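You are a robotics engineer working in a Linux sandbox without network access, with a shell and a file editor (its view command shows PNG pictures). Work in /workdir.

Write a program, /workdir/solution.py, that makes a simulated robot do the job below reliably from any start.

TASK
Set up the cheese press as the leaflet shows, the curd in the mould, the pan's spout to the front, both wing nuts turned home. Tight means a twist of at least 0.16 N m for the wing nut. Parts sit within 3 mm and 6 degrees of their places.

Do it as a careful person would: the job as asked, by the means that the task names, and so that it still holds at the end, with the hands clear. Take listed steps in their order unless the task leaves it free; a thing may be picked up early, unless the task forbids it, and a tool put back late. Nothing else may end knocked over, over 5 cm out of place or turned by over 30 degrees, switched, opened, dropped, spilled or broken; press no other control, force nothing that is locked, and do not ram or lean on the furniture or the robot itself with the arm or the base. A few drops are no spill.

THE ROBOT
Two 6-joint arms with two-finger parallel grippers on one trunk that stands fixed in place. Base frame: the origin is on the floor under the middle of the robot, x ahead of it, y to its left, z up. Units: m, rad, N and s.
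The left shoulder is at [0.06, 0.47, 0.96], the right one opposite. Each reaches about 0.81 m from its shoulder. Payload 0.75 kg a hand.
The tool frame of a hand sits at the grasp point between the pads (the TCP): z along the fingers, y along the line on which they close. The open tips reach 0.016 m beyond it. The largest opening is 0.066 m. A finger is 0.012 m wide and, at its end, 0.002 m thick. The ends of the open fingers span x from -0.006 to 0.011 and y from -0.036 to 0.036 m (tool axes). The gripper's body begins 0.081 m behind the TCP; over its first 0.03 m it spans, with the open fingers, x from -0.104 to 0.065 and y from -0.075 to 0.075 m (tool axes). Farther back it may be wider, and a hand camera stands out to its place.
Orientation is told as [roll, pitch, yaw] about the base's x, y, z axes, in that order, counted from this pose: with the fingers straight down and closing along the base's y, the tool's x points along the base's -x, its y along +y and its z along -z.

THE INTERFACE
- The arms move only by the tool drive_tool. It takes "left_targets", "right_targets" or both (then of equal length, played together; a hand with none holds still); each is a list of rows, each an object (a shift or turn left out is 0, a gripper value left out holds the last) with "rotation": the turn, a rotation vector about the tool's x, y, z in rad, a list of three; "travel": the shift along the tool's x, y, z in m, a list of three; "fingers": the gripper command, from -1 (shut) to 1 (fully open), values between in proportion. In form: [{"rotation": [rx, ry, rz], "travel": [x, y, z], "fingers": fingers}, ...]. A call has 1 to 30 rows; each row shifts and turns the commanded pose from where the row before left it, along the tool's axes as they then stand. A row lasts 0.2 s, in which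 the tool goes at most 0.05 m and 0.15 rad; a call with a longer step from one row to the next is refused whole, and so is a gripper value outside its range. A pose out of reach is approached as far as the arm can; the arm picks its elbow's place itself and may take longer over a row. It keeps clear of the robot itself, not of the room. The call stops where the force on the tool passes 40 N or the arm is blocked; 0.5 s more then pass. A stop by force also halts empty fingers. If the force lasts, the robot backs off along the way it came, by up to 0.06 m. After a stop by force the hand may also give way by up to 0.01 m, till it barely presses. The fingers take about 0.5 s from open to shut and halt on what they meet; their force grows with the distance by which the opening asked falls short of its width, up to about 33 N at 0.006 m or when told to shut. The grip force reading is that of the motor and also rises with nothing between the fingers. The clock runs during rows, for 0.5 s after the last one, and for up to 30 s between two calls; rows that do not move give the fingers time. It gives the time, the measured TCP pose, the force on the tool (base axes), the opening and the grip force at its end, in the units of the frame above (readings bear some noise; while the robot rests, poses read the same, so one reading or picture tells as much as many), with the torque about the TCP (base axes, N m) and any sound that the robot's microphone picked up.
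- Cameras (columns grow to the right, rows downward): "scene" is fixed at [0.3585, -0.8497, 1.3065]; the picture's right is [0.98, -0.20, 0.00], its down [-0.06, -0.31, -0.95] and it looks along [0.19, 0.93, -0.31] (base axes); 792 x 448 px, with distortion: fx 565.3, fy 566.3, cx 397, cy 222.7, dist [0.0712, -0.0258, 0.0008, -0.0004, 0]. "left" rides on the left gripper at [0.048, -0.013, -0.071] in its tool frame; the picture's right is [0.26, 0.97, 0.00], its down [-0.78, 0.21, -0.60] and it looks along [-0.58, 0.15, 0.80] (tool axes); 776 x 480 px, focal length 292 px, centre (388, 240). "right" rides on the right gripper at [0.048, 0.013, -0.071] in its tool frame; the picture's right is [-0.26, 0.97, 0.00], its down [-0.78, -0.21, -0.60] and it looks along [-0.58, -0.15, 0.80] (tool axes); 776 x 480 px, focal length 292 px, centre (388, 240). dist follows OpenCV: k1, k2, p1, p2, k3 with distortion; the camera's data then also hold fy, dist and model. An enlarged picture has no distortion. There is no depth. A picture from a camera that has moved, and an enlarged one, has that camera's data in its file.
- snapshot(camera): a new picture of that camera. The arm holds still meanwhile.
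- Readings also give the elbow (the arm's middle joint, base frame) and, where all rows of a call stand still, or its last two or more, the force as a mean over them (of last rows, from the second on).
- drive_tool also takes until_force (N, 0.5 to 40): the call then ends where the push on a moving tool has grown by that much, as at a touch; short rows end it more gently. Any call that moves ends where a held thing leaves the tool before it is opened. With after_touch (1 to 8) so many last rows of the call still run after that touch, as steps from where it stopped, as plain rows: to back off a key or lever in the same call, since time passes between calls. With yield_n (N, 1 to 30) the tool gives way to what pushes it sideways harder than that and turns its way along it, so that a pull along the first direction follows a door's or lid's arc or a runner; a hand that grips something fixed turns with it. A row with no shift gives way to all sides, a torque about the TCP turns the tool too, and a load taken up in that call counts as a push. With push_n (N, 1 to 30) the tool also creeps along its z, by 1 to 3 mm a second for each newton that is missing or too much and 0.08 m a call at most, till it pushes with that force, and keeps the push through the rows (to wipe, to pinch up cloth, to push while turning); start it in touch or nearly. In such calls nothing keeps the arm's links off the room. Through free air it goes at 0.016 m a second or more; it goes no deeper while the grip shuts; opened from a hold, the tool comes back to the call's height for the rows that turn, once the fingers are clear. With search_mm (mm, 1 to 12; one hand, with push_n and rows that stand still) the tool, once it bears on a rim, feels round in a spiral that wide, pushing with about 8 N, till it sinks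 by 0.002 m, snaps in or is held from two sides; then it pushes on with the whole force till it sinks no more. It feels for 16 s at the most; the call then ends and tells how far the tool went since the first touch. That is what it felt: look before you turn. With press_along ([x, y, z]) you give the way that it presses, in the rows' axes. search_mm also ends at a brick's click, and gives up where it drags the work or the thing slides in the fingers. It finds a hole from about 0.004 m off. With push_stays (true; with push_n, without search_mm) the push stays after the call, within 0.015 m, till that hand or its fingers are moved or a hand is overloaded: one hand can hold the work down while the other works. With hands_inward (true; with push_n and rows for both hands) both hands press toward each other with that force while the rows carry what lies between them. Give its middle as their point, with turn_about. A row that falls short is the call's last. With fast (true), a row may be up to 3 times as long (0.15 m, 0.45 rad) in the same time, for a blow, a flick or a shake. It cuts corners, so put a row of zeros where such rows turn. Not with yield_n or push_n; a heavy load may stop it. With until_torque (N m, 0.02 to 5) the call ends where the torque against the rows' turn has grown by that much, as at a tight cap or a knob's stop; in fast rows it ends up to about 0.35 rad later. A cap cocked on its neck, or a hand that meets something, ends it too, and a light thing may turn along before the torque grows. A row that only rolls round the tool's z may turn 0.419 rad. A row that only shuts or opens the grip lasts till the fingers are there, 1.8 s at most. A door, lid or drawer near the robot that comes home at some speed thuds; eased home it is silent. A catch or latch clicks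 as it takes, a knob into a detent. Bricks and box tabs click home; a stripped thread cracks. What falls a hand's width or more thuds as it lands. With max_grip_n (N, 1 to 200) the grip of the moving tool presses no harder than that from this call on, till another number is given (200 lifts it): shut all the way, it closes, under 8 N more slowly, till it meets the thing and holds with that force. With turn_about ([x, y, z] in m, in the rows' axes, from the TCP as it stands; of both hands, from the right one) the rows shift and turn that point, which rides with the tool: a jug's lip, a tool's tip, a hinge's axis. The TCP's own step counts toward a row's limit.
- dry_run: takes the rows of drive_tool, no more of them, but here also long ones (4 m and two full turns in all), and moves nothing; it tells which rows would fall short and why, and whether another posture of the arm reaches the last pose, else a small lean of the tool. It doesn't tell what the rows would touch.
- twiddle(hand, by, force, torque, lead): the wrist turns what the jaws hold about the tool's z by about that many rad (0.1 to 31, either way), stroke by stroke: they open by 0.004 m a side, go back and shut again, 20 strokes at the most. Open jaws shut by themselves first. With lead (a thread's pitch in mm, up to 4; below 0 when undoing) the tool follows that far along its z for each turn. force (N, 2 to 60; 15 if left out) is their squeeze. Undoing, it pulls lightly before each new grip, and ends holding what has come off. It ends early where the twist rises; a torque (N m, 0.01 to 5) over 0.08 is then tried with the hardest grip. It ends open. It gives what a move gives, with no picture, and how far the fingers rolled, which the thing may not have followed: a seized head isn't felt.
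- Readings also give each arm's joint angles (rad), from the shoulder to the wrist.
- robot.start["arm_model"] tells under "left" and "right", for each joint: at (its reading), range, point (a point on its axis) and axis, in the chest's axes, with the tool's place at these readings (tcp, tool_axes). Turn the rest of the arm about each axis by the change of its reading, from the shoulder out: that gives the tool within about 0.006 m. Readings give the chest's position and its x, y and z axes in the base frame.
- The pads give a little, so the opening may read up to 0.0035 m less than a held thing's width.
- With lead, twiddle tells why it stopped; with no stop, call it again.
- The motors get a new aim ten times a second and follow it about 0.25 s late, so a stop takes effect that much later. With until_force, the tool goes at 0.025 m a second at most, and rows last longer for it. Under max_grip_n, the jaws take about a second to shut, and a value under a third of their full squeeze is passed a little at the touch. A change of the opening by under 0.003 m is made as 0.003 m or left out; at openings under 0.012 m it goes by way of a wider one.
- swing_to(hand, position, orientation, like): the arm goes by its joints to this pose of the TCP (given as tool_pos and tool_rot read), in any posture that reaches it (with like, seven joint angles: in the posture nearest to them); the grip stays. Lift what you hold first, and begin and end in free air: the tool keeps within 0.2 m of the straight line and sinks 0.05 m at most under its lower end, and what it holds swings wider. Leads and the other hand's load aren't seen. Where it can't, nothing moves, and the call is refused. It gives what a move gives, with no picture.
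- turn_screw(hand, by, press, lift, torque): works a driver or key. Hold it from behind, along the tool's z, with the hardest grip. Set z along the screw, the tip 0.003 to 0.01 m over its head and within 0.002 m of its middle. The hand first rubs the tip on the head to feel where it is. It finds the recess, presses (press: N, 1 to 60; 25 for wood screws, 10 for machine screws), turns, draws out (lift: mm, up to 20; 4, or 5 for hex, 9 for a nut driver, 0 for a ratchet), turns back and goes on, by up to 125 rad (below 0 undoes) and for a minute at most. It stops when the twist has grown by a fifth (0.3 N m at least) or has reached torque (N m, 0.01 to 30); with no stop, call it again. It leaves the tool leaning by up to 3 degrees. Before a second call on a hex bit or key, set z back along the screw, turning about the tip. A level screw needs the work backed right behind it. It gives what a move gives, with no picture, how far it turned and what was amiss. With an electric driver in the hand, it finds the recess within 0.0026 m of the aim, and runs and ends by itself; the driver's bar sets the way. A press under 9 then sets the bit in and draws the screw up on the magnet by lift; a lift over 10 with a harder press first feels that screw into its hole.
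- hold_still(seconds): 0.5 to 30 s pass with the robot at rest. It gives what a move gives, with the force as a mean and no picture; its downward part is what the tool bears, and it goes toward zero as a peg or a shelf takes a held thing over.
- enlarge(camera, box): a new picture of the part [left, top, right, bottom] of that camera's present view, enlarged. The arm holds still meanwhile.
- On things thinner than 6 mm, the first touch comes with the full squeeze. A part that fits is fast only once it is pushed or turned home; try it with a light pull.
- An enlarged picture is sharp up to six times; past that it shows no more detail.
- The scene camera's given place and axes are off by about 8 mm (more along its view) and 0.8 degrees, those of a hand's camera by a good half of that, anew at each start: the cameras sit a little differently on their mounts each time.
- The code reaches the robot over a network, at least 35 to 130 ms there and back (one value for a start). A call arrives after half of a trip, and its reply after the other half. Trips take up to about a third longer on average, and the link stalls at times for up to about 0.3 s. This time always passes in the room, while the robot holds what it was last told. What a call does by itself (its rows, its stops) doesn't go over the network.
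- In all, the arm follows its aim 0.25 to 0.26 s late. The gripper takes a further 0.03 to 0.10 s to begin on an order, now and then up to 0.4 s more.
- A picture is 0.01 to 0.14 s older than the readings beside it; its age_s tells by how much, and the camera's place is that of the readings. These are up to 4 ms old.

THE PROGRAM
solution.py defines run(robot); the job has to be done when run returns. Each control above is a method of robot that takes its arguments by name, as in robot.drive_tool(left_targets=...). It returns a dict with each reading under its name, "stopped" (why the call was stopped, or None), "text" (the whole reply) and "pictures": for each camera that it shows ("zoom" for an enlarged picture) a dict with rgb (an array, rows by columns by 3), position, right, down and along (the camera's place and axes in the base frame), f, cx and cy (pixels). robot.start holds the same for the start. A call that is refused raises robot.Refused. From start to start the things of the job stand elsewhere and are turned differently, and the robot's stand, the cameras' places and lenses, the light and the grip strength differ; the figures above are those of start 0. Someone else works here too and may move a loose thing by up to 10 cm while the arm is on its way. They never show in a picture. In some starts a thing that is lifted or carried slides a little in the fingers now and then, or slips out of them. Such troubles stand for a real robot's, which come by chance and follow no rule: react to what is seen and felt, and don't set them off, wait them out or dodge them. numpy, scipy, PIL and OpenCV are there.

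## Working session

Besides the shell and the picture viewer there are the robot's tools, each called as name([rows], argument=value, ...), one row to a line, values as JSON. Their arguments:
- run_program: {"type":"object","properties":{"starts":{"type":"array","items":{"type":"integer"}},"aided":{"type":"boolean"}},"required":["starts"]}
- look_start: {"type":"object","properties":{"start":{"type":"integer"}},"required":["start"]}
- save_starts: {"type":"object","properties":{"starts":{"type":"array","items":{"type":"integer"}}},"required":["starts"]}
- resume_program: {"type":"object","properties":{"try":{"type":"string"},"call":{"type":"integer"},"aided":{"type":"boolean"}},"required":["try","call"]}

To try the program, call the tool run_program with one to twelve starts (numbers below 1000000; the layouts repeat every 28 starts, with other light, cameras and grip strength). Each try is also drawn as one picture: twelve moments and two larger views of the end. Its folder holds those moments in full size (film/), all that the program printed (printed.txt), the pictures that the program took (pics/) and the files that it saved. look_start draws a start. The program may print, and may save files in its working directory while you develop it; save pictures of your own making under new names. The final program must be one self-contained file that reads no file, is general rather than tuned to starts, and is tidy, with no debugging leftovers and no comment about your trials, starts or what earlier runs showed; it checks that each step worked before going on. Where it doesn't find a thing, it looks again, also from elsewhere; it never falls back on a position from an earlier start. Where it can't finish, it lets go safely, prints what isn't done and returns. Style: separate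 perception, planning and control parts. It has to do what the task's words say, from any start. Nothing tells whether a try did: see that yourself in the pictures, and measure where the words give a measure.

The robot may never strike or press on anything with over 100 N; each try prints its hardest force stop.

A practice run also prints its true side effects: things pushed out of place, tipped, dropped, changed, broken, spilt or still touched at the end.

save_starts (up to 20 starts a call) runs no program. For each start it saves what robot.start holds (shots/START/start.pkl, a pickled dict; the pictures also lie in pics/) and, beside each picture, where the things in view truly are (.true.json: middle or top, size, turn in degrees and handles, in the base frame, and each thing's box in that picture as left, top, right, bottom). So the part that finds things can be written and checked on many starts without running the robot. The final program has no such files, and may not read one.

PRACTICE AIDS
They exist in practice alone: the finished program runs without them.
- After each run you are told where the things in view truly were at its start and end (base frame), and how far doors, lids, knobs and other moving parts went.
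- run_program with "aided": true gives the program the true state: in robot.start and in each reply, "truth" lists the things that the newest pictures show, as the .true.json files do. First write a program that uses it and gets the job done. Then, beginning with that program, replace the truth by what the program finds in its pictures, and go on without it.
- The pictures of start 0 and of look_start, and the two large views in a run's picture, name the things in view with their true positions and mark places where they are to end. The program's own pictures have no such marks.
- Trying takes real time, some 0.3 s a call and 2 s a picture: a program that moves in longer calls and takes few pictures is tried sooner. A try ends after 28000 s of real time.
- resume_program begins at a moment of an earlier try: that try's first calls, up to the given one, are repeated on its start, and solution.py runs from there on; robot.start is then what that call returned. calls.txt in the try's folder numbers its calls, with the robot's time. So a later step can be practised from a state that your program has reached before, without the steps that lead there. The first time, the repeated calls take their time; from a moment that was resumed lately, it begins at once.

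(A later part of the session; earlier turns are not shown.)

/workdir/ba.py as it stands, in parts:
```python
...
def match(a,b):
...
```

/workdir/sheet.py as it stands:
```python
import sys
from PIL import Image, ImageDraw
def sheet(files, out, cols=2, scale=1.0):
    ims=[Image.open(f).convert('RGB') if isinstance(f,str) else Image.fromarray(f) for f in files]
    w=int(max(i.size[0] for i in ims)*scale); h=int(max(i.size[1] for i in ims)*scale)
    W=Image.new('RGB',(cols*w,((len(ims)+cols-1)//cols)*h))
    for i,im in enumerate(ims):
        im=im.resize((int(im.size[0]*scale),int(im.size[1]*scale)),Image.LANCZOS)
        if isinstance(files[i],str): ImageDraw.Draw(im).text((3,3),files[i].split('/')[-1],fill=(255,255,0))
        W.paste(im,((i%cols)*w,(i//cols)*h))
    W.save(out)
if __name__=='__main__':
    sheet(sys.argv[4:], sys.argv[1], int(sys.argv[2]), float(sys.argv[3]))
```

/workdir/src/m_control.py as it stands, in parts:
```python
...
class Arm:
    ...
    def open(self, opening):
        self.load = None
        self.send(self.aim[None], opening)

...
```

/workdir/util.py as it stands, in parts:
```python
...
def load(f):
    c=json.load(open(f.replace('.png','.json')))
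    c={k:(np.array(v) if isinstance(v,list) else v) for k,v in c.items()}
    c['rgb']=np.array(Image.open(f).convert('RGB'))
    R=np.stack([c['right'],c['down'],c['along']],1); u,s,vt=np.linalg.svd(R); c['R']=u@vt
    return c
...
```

run_program(starts=[0,3,6,9,10,12], aided=true)

```text
start 0: the program ran to its end; ended at 857 s after 552 calls; force stops 0; side effects: none; picture: runs/024_start0/film.png
truly, at the start (base frame, m): press base middle [0.567, 0.145, 1.032], turned -114.0 degrees; drip pan middle [0.601, 0.557, 0.934], turned -90.0 degrees; draining grid middle [0.678, 0.382, 0.942], turned -87.0 degrees; cheese mould middle [0.458, 0.374, 0.962], turned 139.0 degrees; wrapped curd middle [0.468, 0.487, 0.952], turned -90.0 degrees; follower disc middle [0.43, 0.602, 0.939], turned 50.0 degrees; pusher block middle [0.446, -0.113, 0.957], turned -49.0 degrees; pressure bar middle [0.644, -0.208, 0.935], turned -93.0 degrees; press spring middle [0.414, -0.193, 0.935], turned 90.0 degrees; spring washer middle [0.558, -0.224, 0.935], turned -93.0 degrees; press spring middle [0.397, -0.304, 0.923], turned -96.0 degrees; spring washer middle [0.555, -0.288, 0.935], turned -93.0 degrees; wing nut middle [0.475, -0.208, 0.934], turned 128.0 degrees; wing nut middle [0.47, -0.274, 0.937], turned -93.0 degrees; press parts board middle [0.559, -0.204, 0.928], turned -93.0 degrees; dairy board middle [0.552, 0.472, 0.92], turned -90.0 degrees
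truly, at the end (base frame, m): press base middle [0.492, 0.156, 1.032], turned -100.0 degrees; drip pan middle [0.479, 0.158, 0.952], turned -100.0 degrees; draining grid middle [0.492, 0.155, 0.964], turned -98.0 degrees; cheese mould middle [0.492, 0.155, 0.989], turned 124.0 degrees; follower disc middle [0.492, 0.155, 1.021], turned 10.0 degrees; pusher block middle [0.491, 0.155, 1.049], turned -12.0 degrees; pressure bar middle [0.482, -0.007, 0.925], turned 176.0 degrees; press spring middle [0.414, -0.193, 0.935], turned 90.0 degrees; spring washer middle [0.558, -0.223, 0.935], turned -93.0 degrees; press spring middle [0.397, -0.304, 0.923], turned -96.0 degrees; spring washer middle [0.555, -0.288, 0.935], turned -93.0 degrees; wing nut middle [0.475, -0.208, 0.934], turned 128.0 degrees; wing nut middle [0.47, -0.274, 0.937], turned -93.0 degrees; dairy board middle [0.552, 0.472, 0.92], turned -90.0 degrees
truly, parts that move: baking cabinet left drawer slides from 0 (shut) to 424 (open) mm: 0 at the start, 0 to 0 on the way, 0 at the end; jar cabinet right drawer slides from 0 (shut) to 424 (open) mm: 0 at the start, 0 to 0 on the way, 0 at the end; baking cabinet right drawer slides from 0 (shut) to 424 (open) mm: 0 at the start, 0 to 0 on the way, 0 at the end
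    self.find_again(self.lost[-1])
    ~~~~~~~~~~~~~~~^^^^^^^^^^^^^^^
  File "solution.py", line 2499, in g
    try: r = f(*a, **k)
             ~^^^^^^^^^
  File "solution.py", line 2053, in find_again
    raise Trouble(f"the {thing.kind.name} is nowhere to be seen")
<run_path>.Trouble: the base is nowhere to be seen

start 3: the program ran to its end; ended at 836 s after 514 calls; force stops 0; side effects: none; picture: runs/024_start3/film.png
truly, at the start (base frame, m): press base middle [0.506, -0.035, 1.032], turned -91.0 degrees; drip pan middle [0.508, 0.4, 0.934], turned -90.0 degrees; draining grid middle [0.534, 0.178, 0.942], turned 104.0 degrees; cheese mould middle [0.385, 0.215, 0.962], turned -90.0 degrees; wrapped curd middle [0.375, 0.33, 0.952], turned -90.0 degrees; follower disc middle [0.393, 0.516, 0.929], turned 6.0 degrees; pusher block middle [0.352, -0.485, 0.957], turned -97.0 degrees; pressure bar middle [0.563, -0.424, 0.935], turned 92.0 degrees; press spring middle [0.577, -0.228, 0.945], turned 80.0 degrees; spring washer middle [0.465, -0.354, 0.935], turned -91.0 degrees; press spring middle [0.428, -0.474, 0.945], turned 46.0 degrees; spring washer middle [0.464, -0.419, 0.935], turned -91.0 degrees; wing nut middle [0.411, -0.218, 0.934], turned 146.0 degrees; wing nut middle [0.391, -0.375, 0.934], turned 53.0 degrees; dairy board middle [0.46, 0.315, 0.92], turned -90.0 degrees; press parts board middle [0.465, -0.334, 0.928], turned -91.0 degrees
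truly, at the end (base frame, m): press base middle [0.386, -0.012, 1.032], turned -75.0 degrees; drip pan middle [0.373, -0.017, 0.952], turned -75.0 degrees; draining grid middle [0.386, -0.014, 0.964], turned -75.0 degrees; cheese mould middle [0.385, -0.014, 0.989], turned -56.0 degrees; follower disc middle [0.385, -0.013, 1.021], turned 59.0 degrees; pusher block middle [0.385, -0.014, 1.049], turned -8.0 degrees; pressure bar middle [0.607, 0.0, 0.925], turned 56.0 degrees; press spring middle [0.577, -0.228, 0.945], turned 80.0 degrees; spring washer middle [0.465, -0.354, 0.935], turned -91.0 degrees; press spring middle [0.428, -0.474, 0.945], turned 46.0 degrees; spring washer middle [0.464, -0.419, 0.935], turned -91.0 degrees; wing nut middle [0.411, -0.218, 0.934], turned 146.0 degrees; wing nut middle [0.391, -0.375, 0.934], turned 53.0 degrees; press parts board middle [0.465, -0.334, 0.928], turned -91.0 degrees; dairy board middle [0.46, 0.315, 0.92], turned -90.0 degrees
truly, parts that move: jar cabinet right drawer slides from 0 (shut) to 424 (open) mm: 0 at the start, 0 to 0 on the way, 0 at the end; baking cabinet left drawer slides from 0 (shut) to 424 (open) mm: 0 at the start, 0 to 0 on the way, 0 at the end; baking cabinet right drawer slides from 0 (shut) to 424 (open) mm: 0 at the start, 0 to 0 on the way, 0 at the end; citrus press lever turns from 0 (shut) to 112 (open) degrees: -0 at the start, -0 to -0 on the way, -0 at the end
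    self.find_again(self.lost[-1])
    ~~~~~~~~~~~~~~~^^^^^^^^^^^^^^^
  File "solution.py", line 2499, in g
    try: r = f(*a, **k)
             ~^^^^^^^^^
  File "solution.py", line 2053, in find_again
    raise Trouble(f"the {thing.kind.name} is nowhere to be seen")
<run_path>.Trouble: the base is nowhere to be seen

start 6: the program ran to its end; ended at 697 s after 424 calls; force stops 0; side effects: none; picture: runs/024_start6/film.png
truly, at the start (base frame, m): press base middle [0.574, 0.165, 1.032], turned 179.0 degrees; drip pan middle [0.505, 0.604, 0.934], turned 170.0 degrees; draining grid middle [0.537, 0.345, 0.942], turned -76.0 degrees; cheese mould middle [0.37, 0.432, 0.962], turned -102.0 degrees; wrapped curd middle [0.383, 0.547, 0.952], turned -102.0 degrees; follower disc middle [0.388, 0.709, 0.936], turned -138.0 degrees; pusher block middle [0.418, 0.097, 0.933], turned 3.0 degrees; pressure bar middle [0.524, -0.118, 0.935], turned -89.0 degrees; press spring middle [0.517, -0.288, 0.945], turned -89.0 degrees; spring washer middle [0.473, -0.165, 0.935], turned -90.0 degrees; press spring middle [0.581, -0.184, 0.945], turned -71.0 degrees; spring washer middle [0.473, -0.23, 0.935], turned -90.0 degrees; wing nut middle [0.382, -0.009, 0.934], turned 1.0 degrees; wing nut middle [0.388, -0.22, 0.937], turned -90.0 degrees; press parts board middle [0.473, -0.145, 0.928], turned -90.0 degrees; dairy board middle [0.463, 0.515, 0.92], turned -102.0 degrees
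truly, at the end (base frame, m): press base middle [0.436, 0.176, 1.032], turned -150.0 degrees; drip pan middle [0.43, 0.188, 0.952], turned -147.0 degrees; draining grid middle [0.436, 0.177, 0.964], turned -149.0 degrees; cheese mould middle [0.435, 0.177, 0.989], turned -163.0 degrees; wrapped curd middle [0.435, 0.179, 0.979], turned -161.0 degrees; follower disc middle [0.456, 0.585, 0.939], turned -167.0 degrees; pusher block middle [0.367, 0.329, 0.947], turned 66.0 degrees; pressure bar middle [0.524, -0.118, 0.935], turned -89.0 degrees; press spring middle [0.517, -0.288, 0.945], turned -89.0 degrees; spring washer middle [0.473, -0.165, 0.935], turned -90.0 degrees; press spring middle [0.581, -0.184, 0.945], turned -71.0 degrees; spring washer middle [0.473, -0.23, 0.935], turned -90.0 degrees; wing nut middle [0.382, -0.009, 0.934], turned 1.0 degrees; wing nut middle [0.388, -0.22, 0.937], turned -90.0 degrees; dairy board middle [0.463, 0.515, 0.92], turned -102.0 degrees
truly, parts that move: baking cabinet left drawer slides from 0 (shut) to 424 (open) mm: 0 at the start, 0 to 0 on the way, 0 at the end; citrus press lever turns from 0 (shut) to 112 (open) degrees: -0 at the start, -0 to -0 on the way, -0 at the end
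    self.find_again(self.lost[-1])
    ~~~~~~~~~~~~~~~^^^^^^^^^^^^^^^
  File "solution.py", line 2499, in g
    try: r = f(*a, **k)
             ~^^^^^^^^^
  File "solution.py", line 2053, in find_again
    raise Trouble(f"the {thing.kind.name} is nowhere to be seen")
<run_path>.Trouble: the base is nowhere to be seen

start 9: the program ran to its end; ended at 898 s after 570 calls; force stops 0; side effects: none; picture: runs/024_start9/film.png
truly, at the start (base frame, m): press base middle [0.451, 0.134, 1.032], turned 153.0 degrees; drip pan middle [0.507, 0.552, 0.934], turned -9.0 degrees; draining grid middle [0.512, 0.367, 0.942], turned -21.0 degrees; cheese mould middle [0.372, 0.365, 0.962], turned -89.0 degrees; wrapped curd middle [0.359, 0.48, 0.952], turned -89.0 degrees; follower disc middle [0.314, 0.613, 0.939], turned -82.0 degrees; pusher block middle [0.402, -0.086, 0.957], turned 103.0 degrees; pressure bar middle [0.551, -0.242, 0.935], turned 83.0 degrees; press spring middle [0.48, -0.369, 0.935], turned -165.0 degrees; spring washer middle [0.443, -0.197, 0.935], turned -92.0 degrees; press spring middle [0.314, -0.213, 0.945], turned -121.0 degrees; spring washer middle [0.44, -0.262, 0.935], turned -92.0 degrees; wing nut middle [0.36, -0.153, 0.937], turned -92.0 degrees; wing nut middle [0.338, -0.317, 0.934], turned 49.0 degrees; press parts board middle [0.444, -0.177, 0.928], turned -92.0 degrees; dairy board middle [0.445, 0.467, 0.92], turned -89.0 degrees
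truly, at the end (base frame, m): press base middle [0.426, 0.128, 1.032], turned -159.0 degrees; drip pan middle [0.42, 0.142, 0.952], turned -160.0 degrees; draining grid middle [0.425, 0.128, 0.964], turned -161.0 degrees; cheese mould middle [0.425, 0.129, 0.989], turned 179.0 degrees; follower disc middle [0.426, 0.129, 1.021], turned -170.0 degrees; pusher block middle [0.427, 0.129, 1.049], turned 55.0 degrees; pressure bar middle [0.463, 0.242, 0.952], turned -57.0 degrees; press spring middle [0.48, -0.369, 0.935], turned -165.0 degrees; spring washer middle [0.443, -0.197, 0.935], turned -92.0 degrees; press spring middle [0.314, -0.213, 0.945], turned -121.0 degrees; spring washer middle [0.44, -0.262, 0.935], turned -92.0 degrees; wing nut middle [0.36, -0.153, 0.937], turned -92.0 degrees; wing nut middle [0.338, -0.317, 0.934], turned 49.0 degrees; dairy board middle [0.445, 0.467, 0.92], turned -89.0 degrees
truly, parts that move: baking cabinet left drawer slides from 0 (shut) to 424 (open) mm: 0 at the start, 0 to 0 on the way, 0 at the end; jar cabinet right drawer slides from 0 (shut) to 424 (open) mm: 0 at the start, 0 to 0 on the way, 0 at the end; citrus press lever turns from 0 (shut) to 112 (open) degrees: -0 at the start, -0 to -0 on the way, -0 at the end; baking cabinet right drawer slides from 0 (shut) to 424 (open) mm: 0 at the start, 0 to 0 on the way, 0 at the end
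    self.find_again(self.lost[-1])
    ~~~~~~~~~~~~~~~^^^^^^^^^^^^^^^
  File "solution.py", line 2499, in g
    try: r = f(*a, **k)
             ~^^^^^^^^^
  File "solution.py", line 2053, in find_again
    raise Trouble(f"the {thing.kind.name} is nowhere to be seen")
<run_path>.Trouble: the base is nowhere to be seen

start 10: the program ran to its end; ended at 1062 s after 632 calls; force stops 0; side effects: none; picture: runs/024_start10/film.png
truly, at the start (base frame, m): press base middle [0.478, 0.166, 1.032], turned -154.0 degrees; drip pan middle [0.508, 0.572, 0.934], turned -94.0 degrees; draining grid middle [0.575, 0.391, 0.942], turned -127.0 degrees; cheese mould middle [0.371, 0.397, 0.962], turned -94.0 degrees; wrapped curd middle [0.342, 0.517, 0.952], turned 19.0 degrees; follower disc middle [0.36, 0.676, 0.936], turned -14.0 degrees; pusher block middle [0.557, -0.288, 0.957], turned 167.0 degrees; pressure bar middle [0.585, -0.138, 0.935], turned 90.0 degrees; press spring middle [0.348, -0.02, 0.935], turned 150.0 degrees; spring washer middle [0.46, -0.215, 0.935], turned -90.0 degrees; press spring middle [0.436, -0.175, 0.945], turned 5.0 degrees; spring washer middle [0.46, -0.28, 0.935], turned -90.0 degrees; wing nut middle [0.36, -0.163, 0.934], turned 54.0 degrees; wing nut middle [0.353, -0.372, 0.925], turned -85.0 degrees; press parts board middle [0.46, -0.195, 0.928], turned -90.0 degrees; dairy board middle [0.453, 0.491, 0.92], turned -94.0 degrees
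truly, at the end (base frame, m): press base middle [0.382, 0.127, 1.032], turned -91.0 degrees; drip pan middle [0.368, 0.127, 0.952], turned -92.0 degrees; draining grid middle [0.382, 0.125, 0.964], turned -92.0 degrees; cheese mould middle [0.382, 0.124, 0.989], turned -113.0 degrees; follower disc middle [0.382, 0.123, 1.021], turned -103.0 degrees; pusher block middle [0.382, 0.122, 1.049], turned 106.0 degrees; pressure bar middle [0.382, 0.127, 1.09], turned 89.0 degrees; press spring middle [0.355, -0.264, 0.945], turned 125.0 degrees; spring washer middle [0.46, -0.215, 0.935], turned -90.0 degrees; press spring middle [0.625, 0.137, 0.935], turned -2.0 degrees; spring washer middle [0.46, -0.28, 0.935], turned -90.0 degrees; wing nut middle [0.36, -0.163, 0.934], turned 54.0 degrees; wing nut middle [0.353, -0.372, 0.925], turned -85.0 degrees; dairy board middle [0.453, 0.491, 0.92], turned -94.0 degrees
truly, parts that move: jar cabinet right drawer slides from 0 (shut) to 424 (open) mm: 0 at the start, 0 to 0 on the way, 0 at the end; baking cabinet left drawer slides from 0 (shut) to 424 (open) mm: 0 at the start, 0 to 0 on the way, 0 at the end; baking cabinet right drawer slides from 0 (shut) to 424 (open) mm: 0 at the start, 0 to 0 on the way, 0 at the end; citrus press lever turns from 0 (shut) to 112 (open) degrees: -0 at the start, -0 to -0 on the way, -0 at the end
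    self.find_again(self.lost[-1])
    ~~~~~~~~~~~~~~~^^^^^^^^^^^^^^^
  File "solution.py", line 2499, in g
    try: r = f(*a, **k)
             ~^^^^^^^^^
  File "solution.py", line 2053, in find_again
    raise Trouble(f"the {thing.kind.name} is nowhere to be seen")
<run_path>.Trouble: the base is nowhere to be seen

start 12: the program ran to its end; ended at 509 s after 287 calls; force stops 0; side effects: mixing bowl was pushed out of place; picture: runs/024_start12/film.png
truly, at the start (base frame, m): press base middle [0.517, -0.046, 1.032], turned -1.0 degrees; drip pan middle [0.57, 0.369, 0.934], turned -12.0 degrees; draining grid middle [0.523, 0.199, 0.942], turned -4.0 degrees; cheese mould middle [0.392, 0.203, 0.962], turned -99.0 degrees; wrapped curd middle [0.378, 0.332, 0.952], turned 92.0 degrees; follower disc middle [0.394, 0.475, 0.937], turned 86.0 degrees; pusher block middle [0.425, -0.205, 0.957], turned 72.0 degrees; pressure bar middle [0.537, -0.452, 0.935], turned 95.0 degrees; press spring middle [0.313, -0.372, 0.945], turned 125.0 degrees; spring washer middle [0.443, -0.368, 0.935], turned -92.0 degrees; press spring middle [0.36, -0.215, 0.945], turned -136.0 degrees; spring washer middle [0.44, -0.433, 0.935], turned -92.0 degrees; wing nut middle [0.343, -0.313, 0.934], turned 78.0 degrees; wing nut middle [0.349, -0.442, 0.934], turned -132.0 degrees; dairy board middle [0.481, 0.29, 0.92], turned -99.0 degrees; press parts board middle [0.444, -0.348, 0.928], turned -92.0 degrees
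truly, at the end (base frame, m): press base middle [0.381, -0.019, 1.032], turned 86.0 degrees; drip pan middle [0.394, -0.019, 0.952], turned 87.0 degrees; draining grid middle [0.629, 0.695, 0.932], turned 115.0 degrees; cheese mould middle [0.392, 0.203, 0.962], turned -99.0 degrees; wrapped curd middle [0.378, 0.332, 0.952], turned 92.0 degrees; pusher block middle [0.546, -0.255, 0.957], turned 66.0 degrees; pressure bar middle [0.537, -0.452, 0.935], turned 95.0 degrees; press spring middle [0.313, -0.372, 0.945], turned 125.0 degrees; spring washer middle [0.443, -0.368, 0.935], turned -92.0 degrees; press spring middle [0.36, -0.215, 0.945], turned -136.0 degrees; spring washer middle [0.44, -0.433, 0.935], turned -92.0 degrees; wing nut middle [0.343, -0.313, 0.934], turned 78.0 degrees; wing nut middle [0.349, -0.442, 0.934], turned -132.0 degrees; steel mixing bowl middle [0.777, 0.773, 0.977], turned -121.0 degrees; jar cabinet right drawer middle [0.504, 0.492, 0.775], slid to 0.0 (shut 0.0, open 0.424); jar cabinet left drawer middle [0.503, 0.903, 0.775], slid to 0.0 (shut 0.0, open 0.424)
truly, parts that move: jar cabinet right drawer slides from 0 (shut) to 424 (open) mm: 0 at the start, 0 to 0 on the way, 0 at the end; baking cabinet right drawer slides from 0 (shut) to 424 (open) mm: 0 at the start, 0 to 0 on the way, 0 at the end; baking cabinet left drawer slides from 0 (shut) to 424 (open) mm: 0 at the start, 0 to 0 on the way, 0 at the end; jar cabinet left drawer slides from 0 (shut) to 424 (open) mm: 0 at the start, 0 to 0 on the way, 0 at the end; citrus press lever turns from 0 (shut) to 112 (open) degrees: -0 at the start, -0 to -0 on the way, -0 at the end
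    try: r = f(*a, **k)
             ~^^^^^^^^^
  File "solution.py", line 2099, in take
    if self.grasp(thing, visit):
       ~~~~~~~~~~^^^^^^^^^^^^^^
  File "solution.py", line 2082, in grasp
    raise Lost(thing)
<run_path>.Lost: the grid was lost from sight
```

```bash
cd /workdir; for s in 0 3; do echo == $s; python3 lg.py 024_start$s -b | cut -c1-125 | grep -v "look_round\|fit[0-9]"; done
```

```text
== 0
#4 t7 r9 find_front 
#6 t11 r14 place_base 
#6 t11 r19 plan_workplace -> [484 151 914] y-98 5s
#26 t49 r71 fit step0:pan
#55 t90 r140 align step0:pan
#58 t96 r147 fit step1:grid
#82 t136 r220 align step1:grid
#85 t142 r226 fit step2:mould
#141 t208 r346 fit step3:curd
#169 t247 r422 centre_curd 
#171 t251 r431 slide mould[486 160 991] t0 [-1 -2 -0] y0 [0 -0 -0]
#187 t278 r472 slide mould[487 158 991] t0 [-1 -0 -0] y0 [0 -0 -0]
#202 t301 r509 slide mould[487 159 991] t0 [-0 -0 -0] y0 [0.01 -0 -0 ]
#216 t321 r541 fit step4:follower
#269 t385 r680 fit step5:pusher
#297 t425 r757 fit step6:bar
#307 t443 r787 hand_over <right lean 50 az 89 at [414 0 1135] c0.3 AIR> <left lean -89 az 90 at [414 0 1135] c0.9 AIR>
#364 t521 r956 !! insert Lost the base was lost from sight
#364 t521 r956 set_aside bar[493 201 1160] t1
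#364 t521 r960 hand_over <left lean 78 az -90 at [414 0 1135] c0.2 AIR> <right lean 50 az 90 at [414 0 1135] c0.5 AIR>
#385 t562 r1044 find_again base[487 157 1025] t6
#429 t637 r1153 !! find_again Trouble the base is nowhere to be seen
#429 t637 r1153 find_again base[487 157 1025] t6
#470 t711 r1253 !! find_again Trouble the base is nowhere to be seen
#470 t711 r1253 find_again base[487 157 1025] t6
#511 t784 r1357 !! find_again Trouble the base is nowhere to be seen
#511 t784 r1357 find_again base[487 157 1025] t6
#552 t857 r1470 !! find_again Trouble the base is nowhere to be seen
#552 t857 r1470 Traceback (most recent call last):
#552 t857 r1470 end
== 3
#4 t6 r6 find_front 
#6 t10 r12 place_base 
#6 t10 r19 plan_workplace -> [387 -17 915] y-76 7s
#39 t77 r116 fit step0:pan
#62 t112 r178 align step0:pan
#66 t123 r193 fit step1:grid
#108 t187 r304 align step1:grid
#111 t198 r318 fit step2:mould
#136 t236 r390 fit step3:curd
#163 t278 r476 centre_curd 
#166 t287 r491 slide mould[385 -13 989] t0 [1 -1 -0] y0 [-0.01 -0 -0 ]
#181 t312 r531 slide mould[386 -13 989] t0 [-0 -0 -0] y0 [-0 -0 -0]
#198 t338 r581 fit step4:follower
#226 t382 r677 !! insert Lost the follower was lost from sight
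#226 t382 r677 set_aside follower[384 -15 1020] t0
#235 t398 r714 find_again follower[575 27 929] t0
#244 t417 r744 fit step4:follower
#273 t459 r828 fit step5:pusher
#297 t495 r899 fit step6:bar
#341 t548 r1016 !! insert Lost the base was lost from sight
#341 t548 r1016 set_aside bar[386 -11 1166] t0
#351 t565 r1049 find_again base[385 -13 1035] t10
#393 t630 r1159 !! find_again Trouble the base is nowhere to be seen
#393 t630 r1159 find_again base[385 -13 1035] t10
#433 t700 r1261 !! find_again Trouble the base is nowhere to be seen
#433 t700 r1261 find_again base[385 -13 1035] t10
#474 t769 r1361 !! find_again Trouble the base is nowhere to be seen
#474 t769 r1361 find_again base[385 -13 1035] t10
#514 t836 r1471 !! find_again Trouble the base is nowhere to be seen
#514 t836 r1471 Traceback (most recent call last):
#514 t836 r1471 end
```

```bash
cd /workdir && for s in 6 9 10 12; do echo == $s; python3 lg.py 024_start$s -b | cut -c1-125 | grep -v "look_round\|fit[0-9]\|nowhere\|again base"; done
```

```text
== 6
#4 t8 r9 find_front 
#6 t12 r15 place_base 
#6 t12 r22 plan_workplace -> [442 164 917] y-151 8s
#6 t12 r22 set_aside grid[544 340 944] t0 [[[582 164 917] y179] [[554 164 917] y-175] [[526 164 917] y-169] [[498 164 917] y-
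#27 t45 r74 set_aside pusher[425 93 936] t89 [[[582 164 917] y179] [[554 164 917] y-175] [[526 164 917] y-169] [[498 164 917]
#74 t133 r211 fit step0:pan
#102 t172 r282 align step0:pan
#105 t176 r289 fit step1:grid
#131 t216 r368 align step1:grid
#134 t222 r379 fit step2:mould
#158 t256 r448 fit step3:curd
#192 t312 r573 centre_curd 
#194 t316 r582 slide mould[442 173 993] t0 [2 -2 -0] y0 [0 -0 -0]
#211 t344 r634 slide mould[443 171 993] t0 [-0 0 -0] y0 [0 -0 -0]
#226 t368 r677 slide mould[446 173 993] t0 [-2 -2 -0] y0 [0 -0.01 -0 ]
#240 t389 r717 fit step4:follower
#251 t404 r748 !! insert Lost the base was lost from sight
#251 t404 r748 set_aside follower[443 332 1090] t0
#424 t697 r1212 Traceback (most recent call last):
#424 t697 r1212 end
== 9
#4 t8 r9 find_front 
#6 t12 r15 place_base 
#6 t12 r20 plan_workplace -> [423 144 915] y-161 5s
#47 t96 r128 fit step0:pan
#74 t132 r199 align step0:pan
#77 t139 r208 fit step1:grid
#102 t173 r264 align step1:grid
#105 t178 r273 fit step2:mould
#108 t184 r280 !! take Lost the mould was lost from sight
#108 t184 r280 find_again mould[360 374 964] t0
#154 t254 r385 fit step2:mould
#178 t289 r451 fit step3:curd
#221 t348 r577 centre_curd 
#223 t351 r586 slide mould[414 134 993] t0 [3 1 -0] y0 [0 -0 -0]
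#240 t377 r633 slide mould[416 137 993] t0 [1 -2 -0] y0 [0 -0 -0]
#256 t401 r675 slide mould[416 135 992] t0 [0 -0 -0] y0 [0 -0 -0]
#269 t420 r703 fit step4:follower
#297 t462 r780 fit step5:pusher
#326 t497 r843 fit step6:bar
#389 t586 r1030 !! insert Lost the base was lost from sight
#389 t586 r1030 set_aside bar[407 127 1166] t1
#390 t593 r1047 !! put_down Stopped the left arm was stopped: stopped in row 6 (left hand): the held thing left the tool; the
#391 t594 r1049 find_again bar[407 127 1166] t1
#570 t898 r1494 Traceback (most recent call last):
#570 t898 r1494 end
== 10
#4 t7 r7 find_front 
#6 t10 r12 place_base 
#6 t10 r20 plan_workplace -> [380 121 915] y-95 8s
#6 t10 r20 set_aside spring[347 -22 935] t0 [[[480 161 915] y-155] [[460 153 915] y-143] [[440 145 915] y-131] [[420 137 915]
#52 t100 r156 fit step0:pan
#92 t155 r261 align step0:pan
#95 t160 r268 fit step1:grid
#117 t198 r330 align step1:grid
#120 t203 r338 fit step2:mould
#146 t238 r410 fit step3:curd
#155 t257 r439 !! take Stopped the left arm was stopped: stopped in row 5 (left hand): the held thing left the tool; the comm
#156 t258 r440 find_again curd[348 515 951] t0
#203 t332 r571 fit step3:curd
#212 t358 r617 !! insert Stopped the left arm was stopped: stopped in row 10 (left hand): the held thing left the tool; the c
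#213 t359 r618 find_again curd[334 542 978] t0
#220 t367 r637 fit step3:curd
#245 t411 r735 centre_curd 
#247 t415 r742 slide mould[385 124 990] t0 [-2 0 -0] y0 [0 -0 -0]
#262 t438 r775 slide mould[384 127 990] t0 [-1 -1 -0] y0 [0.01 -0 -0 ]
#281 t462 r815 slide mould[383 127 990] t0 [-1 -2 -0] y0 [0.01 -0 -0 ]
#295 t482 r849 fit step4:follower
#298 t489 r860 !! take Lost the follower was lost from sight
#298 t489 r860 find_again follower[366 673 936] t11
#305 t498 r875 fit step4:follower
#336 t541 r960 fit step5:pusher
#367 t590 r1061 fit step6:bar
#395 t630 r1144 hand_over <right lean 39 az -250 at [320 0 1055] c0.0 AIR> <left lean 40 az -70 at [320 0 1055] c0.0 AIR>
#426 t680 r1242 fit step7:spring
#449 t716 r1301 !! insert Lost the base was lost from sight
#449 t716 r1301 set_aside spring[385 216 1171] t2
#632 t1062 r1832 Traceback (most recent call last):
#632 t1062 r1832 end
== 12
#4 t6 r6 find_front 
#6 t10 r12 place_base 
#6 t10 r18 plan_workplace -> [380 -32 916] y89 7s
#6 t10 r18 set_aside pusher[426 -210 957] t0 [[[520 -52 916] y-1] [[492 -48 916] y17] [[464 -44 916] y35] [[436 -40 916] y53]
#116 t182 r296 fit step0:pan
#143 t217 r357 align step0:pan
#147 t229 r373 fit step1:grid
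#161 t260 r433 !! insert Trouble the grid has slid in the fingers
#161 t260 r433 fit step1:grid
#178 t288 r496 !! insert Lost the base was lost from sight
#178 t288 r496 set_aside grid[371 -28 985] t1
#195 t328 r568 fit step1:grid
#208 t353 r611 !! insert Lost the base was lost from sight
#208 t353 r611 set_aside grid[285 -85 1022] t9
#225 t391 r684 fit step1:grid
#238 t415 r730 !! insert Lost the grid was lost from sight
#238 t415 r730 set_aside grid[292 -18 1062] t20
#246 t432 r764 find_again grid[649 579 934] t0
#253 t444 r782 fit step1:grid
#265 t464 r816 !! insert Lost the base was lost from sight
#265 t464 r816 set_aside grid[260 92 1092] t16
#284 t502 r880 fit step1:grid
#287 t509 r889 !! take Lost the grid was lost from sight
#287 t509 r889 Traceback (most recent call last):
#287 t509 r889 end
```

```bash
cd /workdir && cat > tr.py <<'E'
"""tr.py RUN a b names...: truth of things relative to the base (mm) at picture calls"""
import sys,pickle,numpy as np,re
np.set_printoptions(precision=1,suppress=True,linewidth=200)
lg=pickle.load(open('/workdir/runs/%s/log.pkl'%sys.argv[1],'rb')); a,b=map(int,sys.argv[2:4]); names=sys.argv[4:]
first=int(re.match(r'#(\d+)',open('/workdir/runs/%s/log.txt'%sys.argv[1]).readline())[1]); first=first-2 if first>8 else 0
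base=None; prev=None
for e in lg:
    T=e.get('truth') or []
    base=next((t for t in T if t['name']=='press base'),base)
    if a<=e['n']+first<=b and T and base:
        o=''
        for n in names:
            for t in T:
                if n in t['name'] and 'board' not in t['name']:
                    d=(np.array(t['centre'][:2])-base['centre'][:2])*1e3
                    if np.linalg.norm(d)<150: o+=' %s(%.0f %.0f z%.0f t%d y%.0f)'%(n,*d,(t['foot_top_z'][0]-base['foot_top_z'][0])*1e3,t.get('tilt',0),(t['yaw']-base['yaw']+180)%360-180)
        if o and o!=prev: print(e['n']+first,'base(%.0f %.0f)'%tuple(np.array(base['centre'][:2])*1e3),o)
        prev=o or prev
E
for s in "0 165 217" "3 160 199" "6 188 241" "9 217 270" "10 241 296"; do set -- $s; echo == $1; python3 tr.py 024_start$1 $2 $3 mould curd; python3 lg.py 024_start$1 $2 $3 -a | grep "slide\|t curd" | cut -c1-80; done
```

```text
== 0
165 base(489 153)  mould(0 0 z37 t1 y-139) curd(-3 5 z69 t1 y-15)
167 base(489 153)  mould(1 1 z37 t0 y-138) curd(-2 4 z37 t0 y-13)
168 base(489 153)  mould(1 1 z37 t1 y-138) curd(-2 4 z37 t0 y-13)
180 base(489 153)  mould(1 2 z37 t1 y-137) curd(-2 4 z37 t0 y-12)
181 base(489 153)  mould(3 -1 z37 t1 y-135) curd(0 1 z37 t0 y-11)
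182 base(489 153)  mould(1 0 z37 t1 y-137) curd(0 1 z37 t0 y-11)
183 base(489 153)  mould(1 0 z37 t0 y-137) curd(0 1 z37 t0 y-11)
195 base(489 153)  mould(0 -1 z38 t1 y-136) curd(-1 1 z37 t0 y-11)
196 base(489 153)  mould(2 -2 z37 t1 y-135) curd(0 0 z37 t0 y-11)
197 base(489 153)  mould(0 0 z37 t1 y-136) curd(-1 1 z37 t0 y-11)
198 base(489 153)  mould(1 0 z37 t0 y-136) curd(-1 1 z37 t0 y-11)
210 base(489 153)  mould(0 0 z37 t1 y-136) curd(-1 1 z37 t0 y-11)
211 base(489 153)  mould(3 -2 z37 t1 y-135) curd(0 0 z37 t0 y-11)
212 base(489 153)  mould(1 -1 z37 t1 y-136) curd(-1 1 z37 t0 y-11)
213 base(489 153)  mould(0 0 z37 t1 y-136) curd(-1 1 z37 t0 y-11)
215 base(489 153)  mould(1 0 z37 t0 y-136) curd(-1 1 z37 t0 y-11)
  f82 t curd .76 1.0 2.1 -3.2 | 0 1 -0
  f84 t curd .42 -2.5 1.7 -0.0 | -0 0 -0
#171 t251 r431 slide mould[486 160 991] t0 [-1 -2 -0] y0 [0 -0 -0]
  f89 t curd .43 -0.5 -0.6 -0.0 | 0 -0 -0
#187 t278 r472 slide mould[487 158 991] t0 [-1 -0 -0] y0 [0 -0 -0]
  f94 t curd .41 -1.3 0.8 -0.0 | 0 -0 0
#202 t301 r509 slide mould[487 159 991] t0 [-0 -0 -0] y0 [0.01 -0 -0 ]
== 3
160 base(386 -12)  mould(2 -1 z37 t0 y19) curd(0 2 z66 t9 y60)
161 base(386 -12)  mould(2 -1 z37 t0 y19) curd(5 2 z37 t0 y61)
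174 base(386 -12)  mould(1 -1 z37 t0 y21) curd(4 0 z37 t0 y61)
175 base(386 -12)  mould(-1 -4 z37 t1 y20) curd(3 -1 z37 t0 y60)
176 base(386 -12)  mould(1 -1 z37 t0 y21) curd(3 -1 z37 t0 y61)
177 base(386 -12)  mould(1 -1 z37 t0 y21) curd(3 0 z37 t0 y61)
189 base(386 -12)  mould(0 -3 z37 t0 y18) curd(3 -1 z37 t0 y61)
190 base(386 -12)  mould(-2 -4 z37 t2 y19) curd(2 -1 z37 t0 y61)
191 base(386 -12)  mould(0 -3 z37 t2 y18) curd(2 -1 z37 t0 y61)
194 base(386 -12)  mould(0 -3 z37 t0 y18) curd(2 -1 z37 t0 y61)
  f68 t curd .57 2.3 2.3 -0.9 | 1 -3 -0
  f70 t curd .38 1.8 0.7 -0.0 | 0 -0 0
#166 t287 r491 slide mould[385 -13 989] t0 [1 -1 -0] y0 [-0.01 -0 -0 ]
  f75 t curd .30 0.6 -0.8 -0.0 | 0 -0 0
#181 t312 r531 slide mould[386 -13 989] t0 [-0 -0 -0] y0 [-0 -0 -0]
  f80 t curd .31 0.7 -0.8 -0.0 | 0 -0 0
== 6
188 base(436 176)  mould(-2 2 z37 t0 y-16) curd(0 2 z64 t9 y-10)
190 base(436 176)  mould(-2 2 z37 t0 y-16) curd(-5 5 z37 t0 y-10)
201 base(436 176)  mould(-2 3 z37 t1 y-17) curd(-5 5 z37 t0 y-10)
202 base(436 176)  mould(3 -1 z37 t1 y-18) curd(1 2 z37 t0 y-11)
203 base(436 176)  mould(2 1 z37 t1 y-17) curd(0 2 z37 t0 y-11)
204 base(436 176)  mould(1 1 z37 t1 y-17) curd(0 2 z37 t0 y-11)
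206 base(436 176)  mould(0 1 z37 t1 y-17) curd(-1 2 z37 t0 y-11)
207 base(436 176)  mould(0 1 z37 t0 y-17) curd(-1 2 z37 t0 y-11)
219 base(436 176)  mould(-1 2 z37 t1 y-15) curd(-2 3 z37 t0 y-10)
220 base(436 176)  mould(2 -1 z38 t0 y-14) curd(-1 1 z37 t0 y-10)
221 base(436 176)  mould(-2 2 z37 t1 y-15) curd(-3 3 z37 t0 y-10)
222 base(436 176)  mould(2 2 z37 t0 y-15) curd(0 4 z37 t0 y-10)
233 base(436 176)  mould(1 2 z37 t1 y-13) curd(0 4 z37 t0 y-10)
234 base(436 176)  mould(2 -1 z37 t1 y-12) curd(1 2 z37 t0 y-10)
235 base(436 176)  mould(-2 1 z37 t1 y-14) curd(-1 3 z37 t0 y-11)
236 base(436 176)  mould(0 2 z37 t1 y-13) curd(-1 3 z37 t0 y-11)
238 base(436 176)  mould(-1 2 z37 t1 y-13) curd(-1 3 z37 t0 y-11)
239 base(436 176)  mould(-1 1 z37 t0 y-13) curd(-1 3 z37 t0 y-11)
  f78 t curd .62 -4.2 4.3 -2.3 | 0 0 0
  f80 t curd .38 -1.1 0.6 -0.0 | 0 -0 -0
#194 t316 r582 slide mould[442 173 993] t0 [2 -2 -0] y0 [0 -0 -0]
  f85 t curd .36 0.5 0.3 -0.0 | -0 0 0
#211 t344 r634 slide mould[443 171 993] t0 [-0 0 -0] y0 [0 -0 -0]
  f90 t curd .38 0.6 3.0 -0.0 | -0 0 -0
#226 t368 r677 slide mould[446 173 993] t0 [-2 -2 -0] y0 [0 -0.01 -0 ]
== 9
217 base(424 124)  mould(-2 3 z37 t0 y-10) curd(-4 1 z65 t12 y18)
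219 base(424 124)  mould(-3 2 z37 t0 y-11) curd(-6 4 z37 t0 y21)
230 base(424 124)  mould(-3 3 z37 t1 y-13) curd(-5 5 z37 t0 y21)
231 base(424 124)  mould(1 -1 z37 t0 y-14) curd(-1 2 z37 t0 y20)
232 base(424 124)  mould(0 2 z37 t0 y-13) curd(-2 3 z37 t0 y20)
233 base(424 124)  mould(0 2 z37 t0 y-13) curd(-2 4 z37 t0 y21)
234 base(424 124)  mould(-1 3 z37 t1 y-14) curd(-3 4 z37 t0 y21)
235 base(424 124)  mould(-2 3 z37 t1 y-13) curd(-3 4 z37 t0 y21)
236 base(424 124)  mould(-2 2 z37 t0 y-13) curd(-3 4 z37 t0 y21)
248 base(424 124)  mould(-2 3 z37 t0 y-14) curd(-3 4 z37 t0 y20)
249 base(424 124)  mould(2 -1 z37 t0 y-15) curd(-1 2 z37 t0 y20)
250 base(424 124)  mould(-1 0 z37 t0 y-15) curd(-1 2 z37 t0 y20)
251 base(424 124)  mould(-1 1 z37 t0 y-15) curd(-2 3 z37 t0 y20)
265 base(424 124)  mould(-2 2 z37 t1 y-18) curd(-3 3 z37 t0 y20)
266 base(424 124)  mould(1 -1 z37 t1 y-19) curd(-2 1 z37 t0 y20)
267 base(424 124)  mould(-2 1 z37 t1 y-17) curd(-3 2 z37 t0 y20)
268 base(424 124)  mould(-2 0 z37 t0 y-17) curd(-3 2 z37 t0 y20)
  f75 t curd .68 -3.5 3.6 -2.8 | 0 1 0
  f77 t curd .39 -0.3 1.3 0.0 | 0 -0 0
#223 t351 r586 slide mould[414 134 993] t0 [3 1 -0] y0 [0 -0 -0]
  f82 t curd .35 -0.6 2.6 0.0 | 0 -0 0
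#240 t377 r633 slide mould[416 137 993] t0 [1 -2 -0] y0 [0 -0 -0]
  f87 t curd .37 -0.7 0.9 0.0 | 0 -0 0
#256 t401 r675 slide mould[416 135 992] t0 [0 -0 -0] y0 [0 -0 -0]
== 10
241 base(382 127)  mould(2 -1 z37 t0 y-21) curd(0 2 z71 t0 y50)
242 base(382 127)  mould(2 -1 z37 t0 y-21) curd(-1 2 z71 t0 y50)
243 base(382 127)  mould(2 -1 z37 t0 y-21) curd(-1 1 z37 t0 y50)
244 base(382 127)  mould(1 -1 z37 t0 y-21) curd(-1 1 z37 t0 y50)
254 base(382 127)  mould(0 -1 z37 t0 y-22) curd(-1 1 z37 t0 y50)
255 base(382 127)  mould(2 -3 z37 t1 y-22) curd(0 1 z37 t0 y49)
256 base(382 127)  mould(0 -1 z37 t0 y-22) curd(0 1 z37 t0 y49)
257 base(382 127)  mould(-1 -1 z37 t0 y-22) curd(-1 1 z37 t0 y50)
271 base(382 127)  mould(-1 -1 z37 t1 y-22) curd(-1 1 z37 t0 y50)
272 base(382 127)  mould(1 -2 z37 t0 y-21) curd(-1 1 z37 t0 y50)
273 base(382 127)  mould(-1 -1 z37 t1 y-21) curd(-2 1 z37 t0 y49)
274 base(382 127)  mould(-1 -2 z37 t1 y-21) curd(-2 1 z37 t0 y49)
275 base(382 127)  mould(-2 -1 z37 t1 y-21) curd(-2 1 z37 t0 y49)
276 base(382 127)  mould(-2 -1 z37 t1 y-22) curd(-3 1 z37 t0 y49)
277 base(382 127)  mould(-2 -1 z37 t0 y-22) curd(-3 1 z37 t0 y49)
288 base(382 127)  mould(-2 -2 z37 t1 y-22) curd(-3 1 z37 t0 y49)
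289 base(382 127)  mould(1 -3 z37 t1 y-21) curd(-1 0 z37 t0 y49)
290 base(382 127)  mould(-1 -2 z37 t0 y-22) curd(-1 0 z37 t0 y49)
291 base(382 127)  mould(-1 -2 z37 t1 y-21) curd(-1 0 z37 t0 y49)
292 base(382 127)  mould(-1 -2 z37 t1 y-22) curd(-1 0 z37 t0 y49)
293 base(382 127)  mould(-1 -2 z37 t1 y-22) curd(-2 0 z37 t0 y49)
294 base(382 127)  mould(-1 -2 z37 t0 y-22) curd(-2 0 z37 t0 y49)
  f83 t curd .66 -0.2 -0.2 -2.6 | 0 0 -0
  f85 t curd .39 -1.2 1.8 -0.0 | -0 0 0
#247 t415 r742 slide mould[385 124 990] t0 [-2 0 -0] y0 [0 -0 -0]
  f90 t curd .42 -0.5 0.5 -0.0 | -0 -0 -0
#262 t438 r775 slide mould[384 127 990] t0 [-1 -1 -0] y0 [0.01 -0 -0 ]
  f95 t curd .41 -1.6 0.3 -0.0 | -0 -0 -0
#281 t462 r815 slide mould[383 127 990] t0 [-1 -2 -0] y0 [0.01 -0 -0 ]
```

```bash
cd /workdir && python3 - <<'E'
import pickle,numpy as np
np.set_printoptions(precision=1,suppress=True,linewidth=200)
for s,a,b in ((9,183,220),(3,138,162),(6,160,191),(0,143,168),(10,222,244)):
  lg=pickle.load(open(f'runs/024_start{s}/log.pkl','rb')); print('==',s); o=[]
  for e in lg[a:b]:
    t={x['name']:x for x in e.get('truth') or []}
    if 'wrapped curd' in t:
        c=t['wrapped curd']; m=t.get('cheese mould'); d=(np.array(c['centre'])-m['centre'])*1e3 if m else None
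        o.append('%d:t%d%s'%(e['n'],c.get('tilt',-1),'(%.0f %.0f %.0f)'%tuple(d) if m and abs(d[:2]).max()<20 else '')+(' w%.1f'%(e['left_width']*1e3) if 'left_width' in e and len(o)%4==0 else ''))
  print(' '.join(o))
E
cd runs/024_start9; grep -n "fit7[0-9]\|fit6[0-9]" log.txt | cut -c1-70
```

```text
== 9
184:t0 w65.8 185:t0 186:t0 187:t0 188:t0 189:t0 190:t0 191:t1 192:t1 193:t18(-2 4 81) 194:t16(-1 3 67) 195:t16(-1 3 67) 196:t15(-3 3 70) w57.0 197:t15(-3 3 70) 198:t15(-2 3 57) 199:t15(-2 3 57) 200:t34(-1 0 42) w58.0 201:t34(-1 0 42) 202:t12(0 -1 72) 203:t12(0 -2 68) 204:t13(0 -1 68) w56.8 205:t12(0 0 69) 206:t12(0 -2 70) 207:t12(0 -2 70) 208:t12(-1 -1 67) w56.8 209:t12(-2 -1 69) 210:t12(0 -3 71) 211:t12(-1 -1 69) 212:t12(-1 -1 69) 213:t12(-1 -2 69) 214:t12(-1 -2 69) 215:t12(-1 -2 55) 216:t12(-1 -2 55) 217:t12(-2 -2 26) 218:t12(-2 -2 26) 219:t0(-3 2 -11) 220:t0(-3 2 -11) w65.9
== 3
139:t0 140:t0 141:t0 142:t0 143:t0 w65.9 144:t0 145:t1 146:t1 147:t9 w54.1 148:t9 149:t9 150:t9 151:t9(-3 0 80) w54.1 152:t9(-3 1 65) 153:t9(-3 0 68) 154:t9(-3 0 69) 155:t9(-3 1 68) w54.1 156:t9(-3 0 68) 157:t9(-3 2 54) 158:t9(-3 2 54) 159:t9(-2 3 26) w54.1 160:t9(-2 3 26) 161:t0(3 3 -10) 162:t0(3 3 -10)
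== 6
161:t0 162:t0 163:t0 164:t0 165:t1 w62.3 166:t1 167:t1 168:t1 169:t1 170:t7 171:t7 172:t17(-2 2 79) 173:t18(-5 2 65) w57.2 174:t17(-4 2 68) 175:t17(-4 3 68) 176:t17(-5 2 68) 177:t17(-5 2 68) 178:t17(-5 2 56) 179:t17(-5 2 56) 180:t20(0 0 33) 181:t20(0 0 33) 182:t9(2 -1 74) 183:t9(1 0 69) 184:t9(1 0 67) 185:t9(1 0 67) 186:t9(1 0 53) 187:t9(1 0 53) 188:t9(2 0 24) 189:t9(2 0 24) 190:t0(-3 3 -10) 191:t0(-3 3 -10)
== 0
144:t0 145:t0 146:t0 147:t0 148:t0 w65.8 149:t0 150:t0 151:t0 152:t0 153:t0 154:t0 155:t0 156:t0 157:t1(-5 1 80) 158:t1(-3 2 66) 159:t1(-3 2 66) 160:t1(-4 3 68) w55.8 161:t0(-4 5 68) 162:t0(-4 5 68) 163:t1(-3 4 55) 164:t1(-3 4 55) 165:t1(-3 5 22) 166:t1(-3 5 22) 167:t0(-3 3 -11) 168:t0(-3 3 -11) w65.8
== 10
223:t0 w65.8 224:t0 225:t0 226:t0 227:t0 w54.6 228:t0 229:t0 230:t0 231:t0 w54.4 232:t0 233:t0(-4 0 81) 234:t0(-3 0 68) 235:t0(-2 1 70) w54.4 236:t0(-3 3 73) 237:t0(-2 2 72) 238:t0(-1 2 72) 239:t0(-1 2 55) w54.6 240:t0(-1 2 55) 241:t0(-2 3 24) 242:t0(-3 3 24) 243:t0(-3 2 -10) w65.9 244:t0(-2 2 -10)
120:#178 t289 r451    fit60 thing mould v1 sup 0.56 d [-0.89  0.42  2.
125:#181 t298 r464    fit61 thing curd v1 sup 0.52 d [ 1.44 -0.09 -1.6
126:#183 t300 r467    fit62 thing curd v1 sup 0.44 d [0.09 0.14 0.32] 
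131:#190 t310 r486    fit63 press press v1 sup 0.43 d [-0.1   1.78  2.
132:#190 t310 r487    fit64 thing mould v1 sup 0.47 d [0.04 0.19 0.24]
133:#192 t316 r504    fit65 press press v2 sup 0.38 d [-0.06 -2.1  -1.
134:#192 t316 r504    fit66 thing mould v2 sup 0.39 d [ 0.12 -1.06 -0.
136:#197 t324 r522    fit67 press press v3 sup 0.38 d [ 0.03  0.07 -0.
137:#197 t324 r522    fit68 thing mould v2 sup 0.40 d [-0.2  -0.2   0.
139:#207 t335 r547    fit69 press press v3 sup 0.38 d [ 0.18  0.04 -0.
140:#207 t335 r547    fit70 thing mould v2 sup 0.37 d [-0.74 -0.41  0.
142:#212 t339 r556    fit71 press press v3 sup 0.37 d [ 0.1   0.07 -0.
143:#212 t339 r556    fit72 thing mould v2 sup 0.39 d [-0.66 -0.37  0.
145:#214 t340 r560    fit73 press press v3 sup 0.37 d [ 0.13 -0.01 -0.
146:#214 t340 r560    fit74 thing mould v2 sup 0.39 d [0.01 0.08 0.08]
147:#221 t348 r577    fit75 thing curd v1 sup 0.68 d [-3.52  3.64 -2.7
149:#223 t351 r586    fit76 press press v1 sup 0.37 d [-0.62  0.61 -0.
150:#223 t351 r586    fit77 thing curd v1 sup 0.39 d [-0.29  1.33  0. 
151:#223 t351 r586    fit78 thing mould v1 sup 0.28 d [0.18 2.39 0.  ]
154:#226 t361 r598     fit79 thing mould v1 sup 0.61 d [-1.14  3.71  1
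```

```bash
cd /workdir/runs; python3 ../sheet.py /workdir/o.png 3 0.62 024_start9/fit0{75,76,77,78}.jpg 024_start0/fit0{89,90}.jpg 024_start10/fit0{85,86}.jpg 024_start3/fit075.jpg
```

```text
(no output)
```

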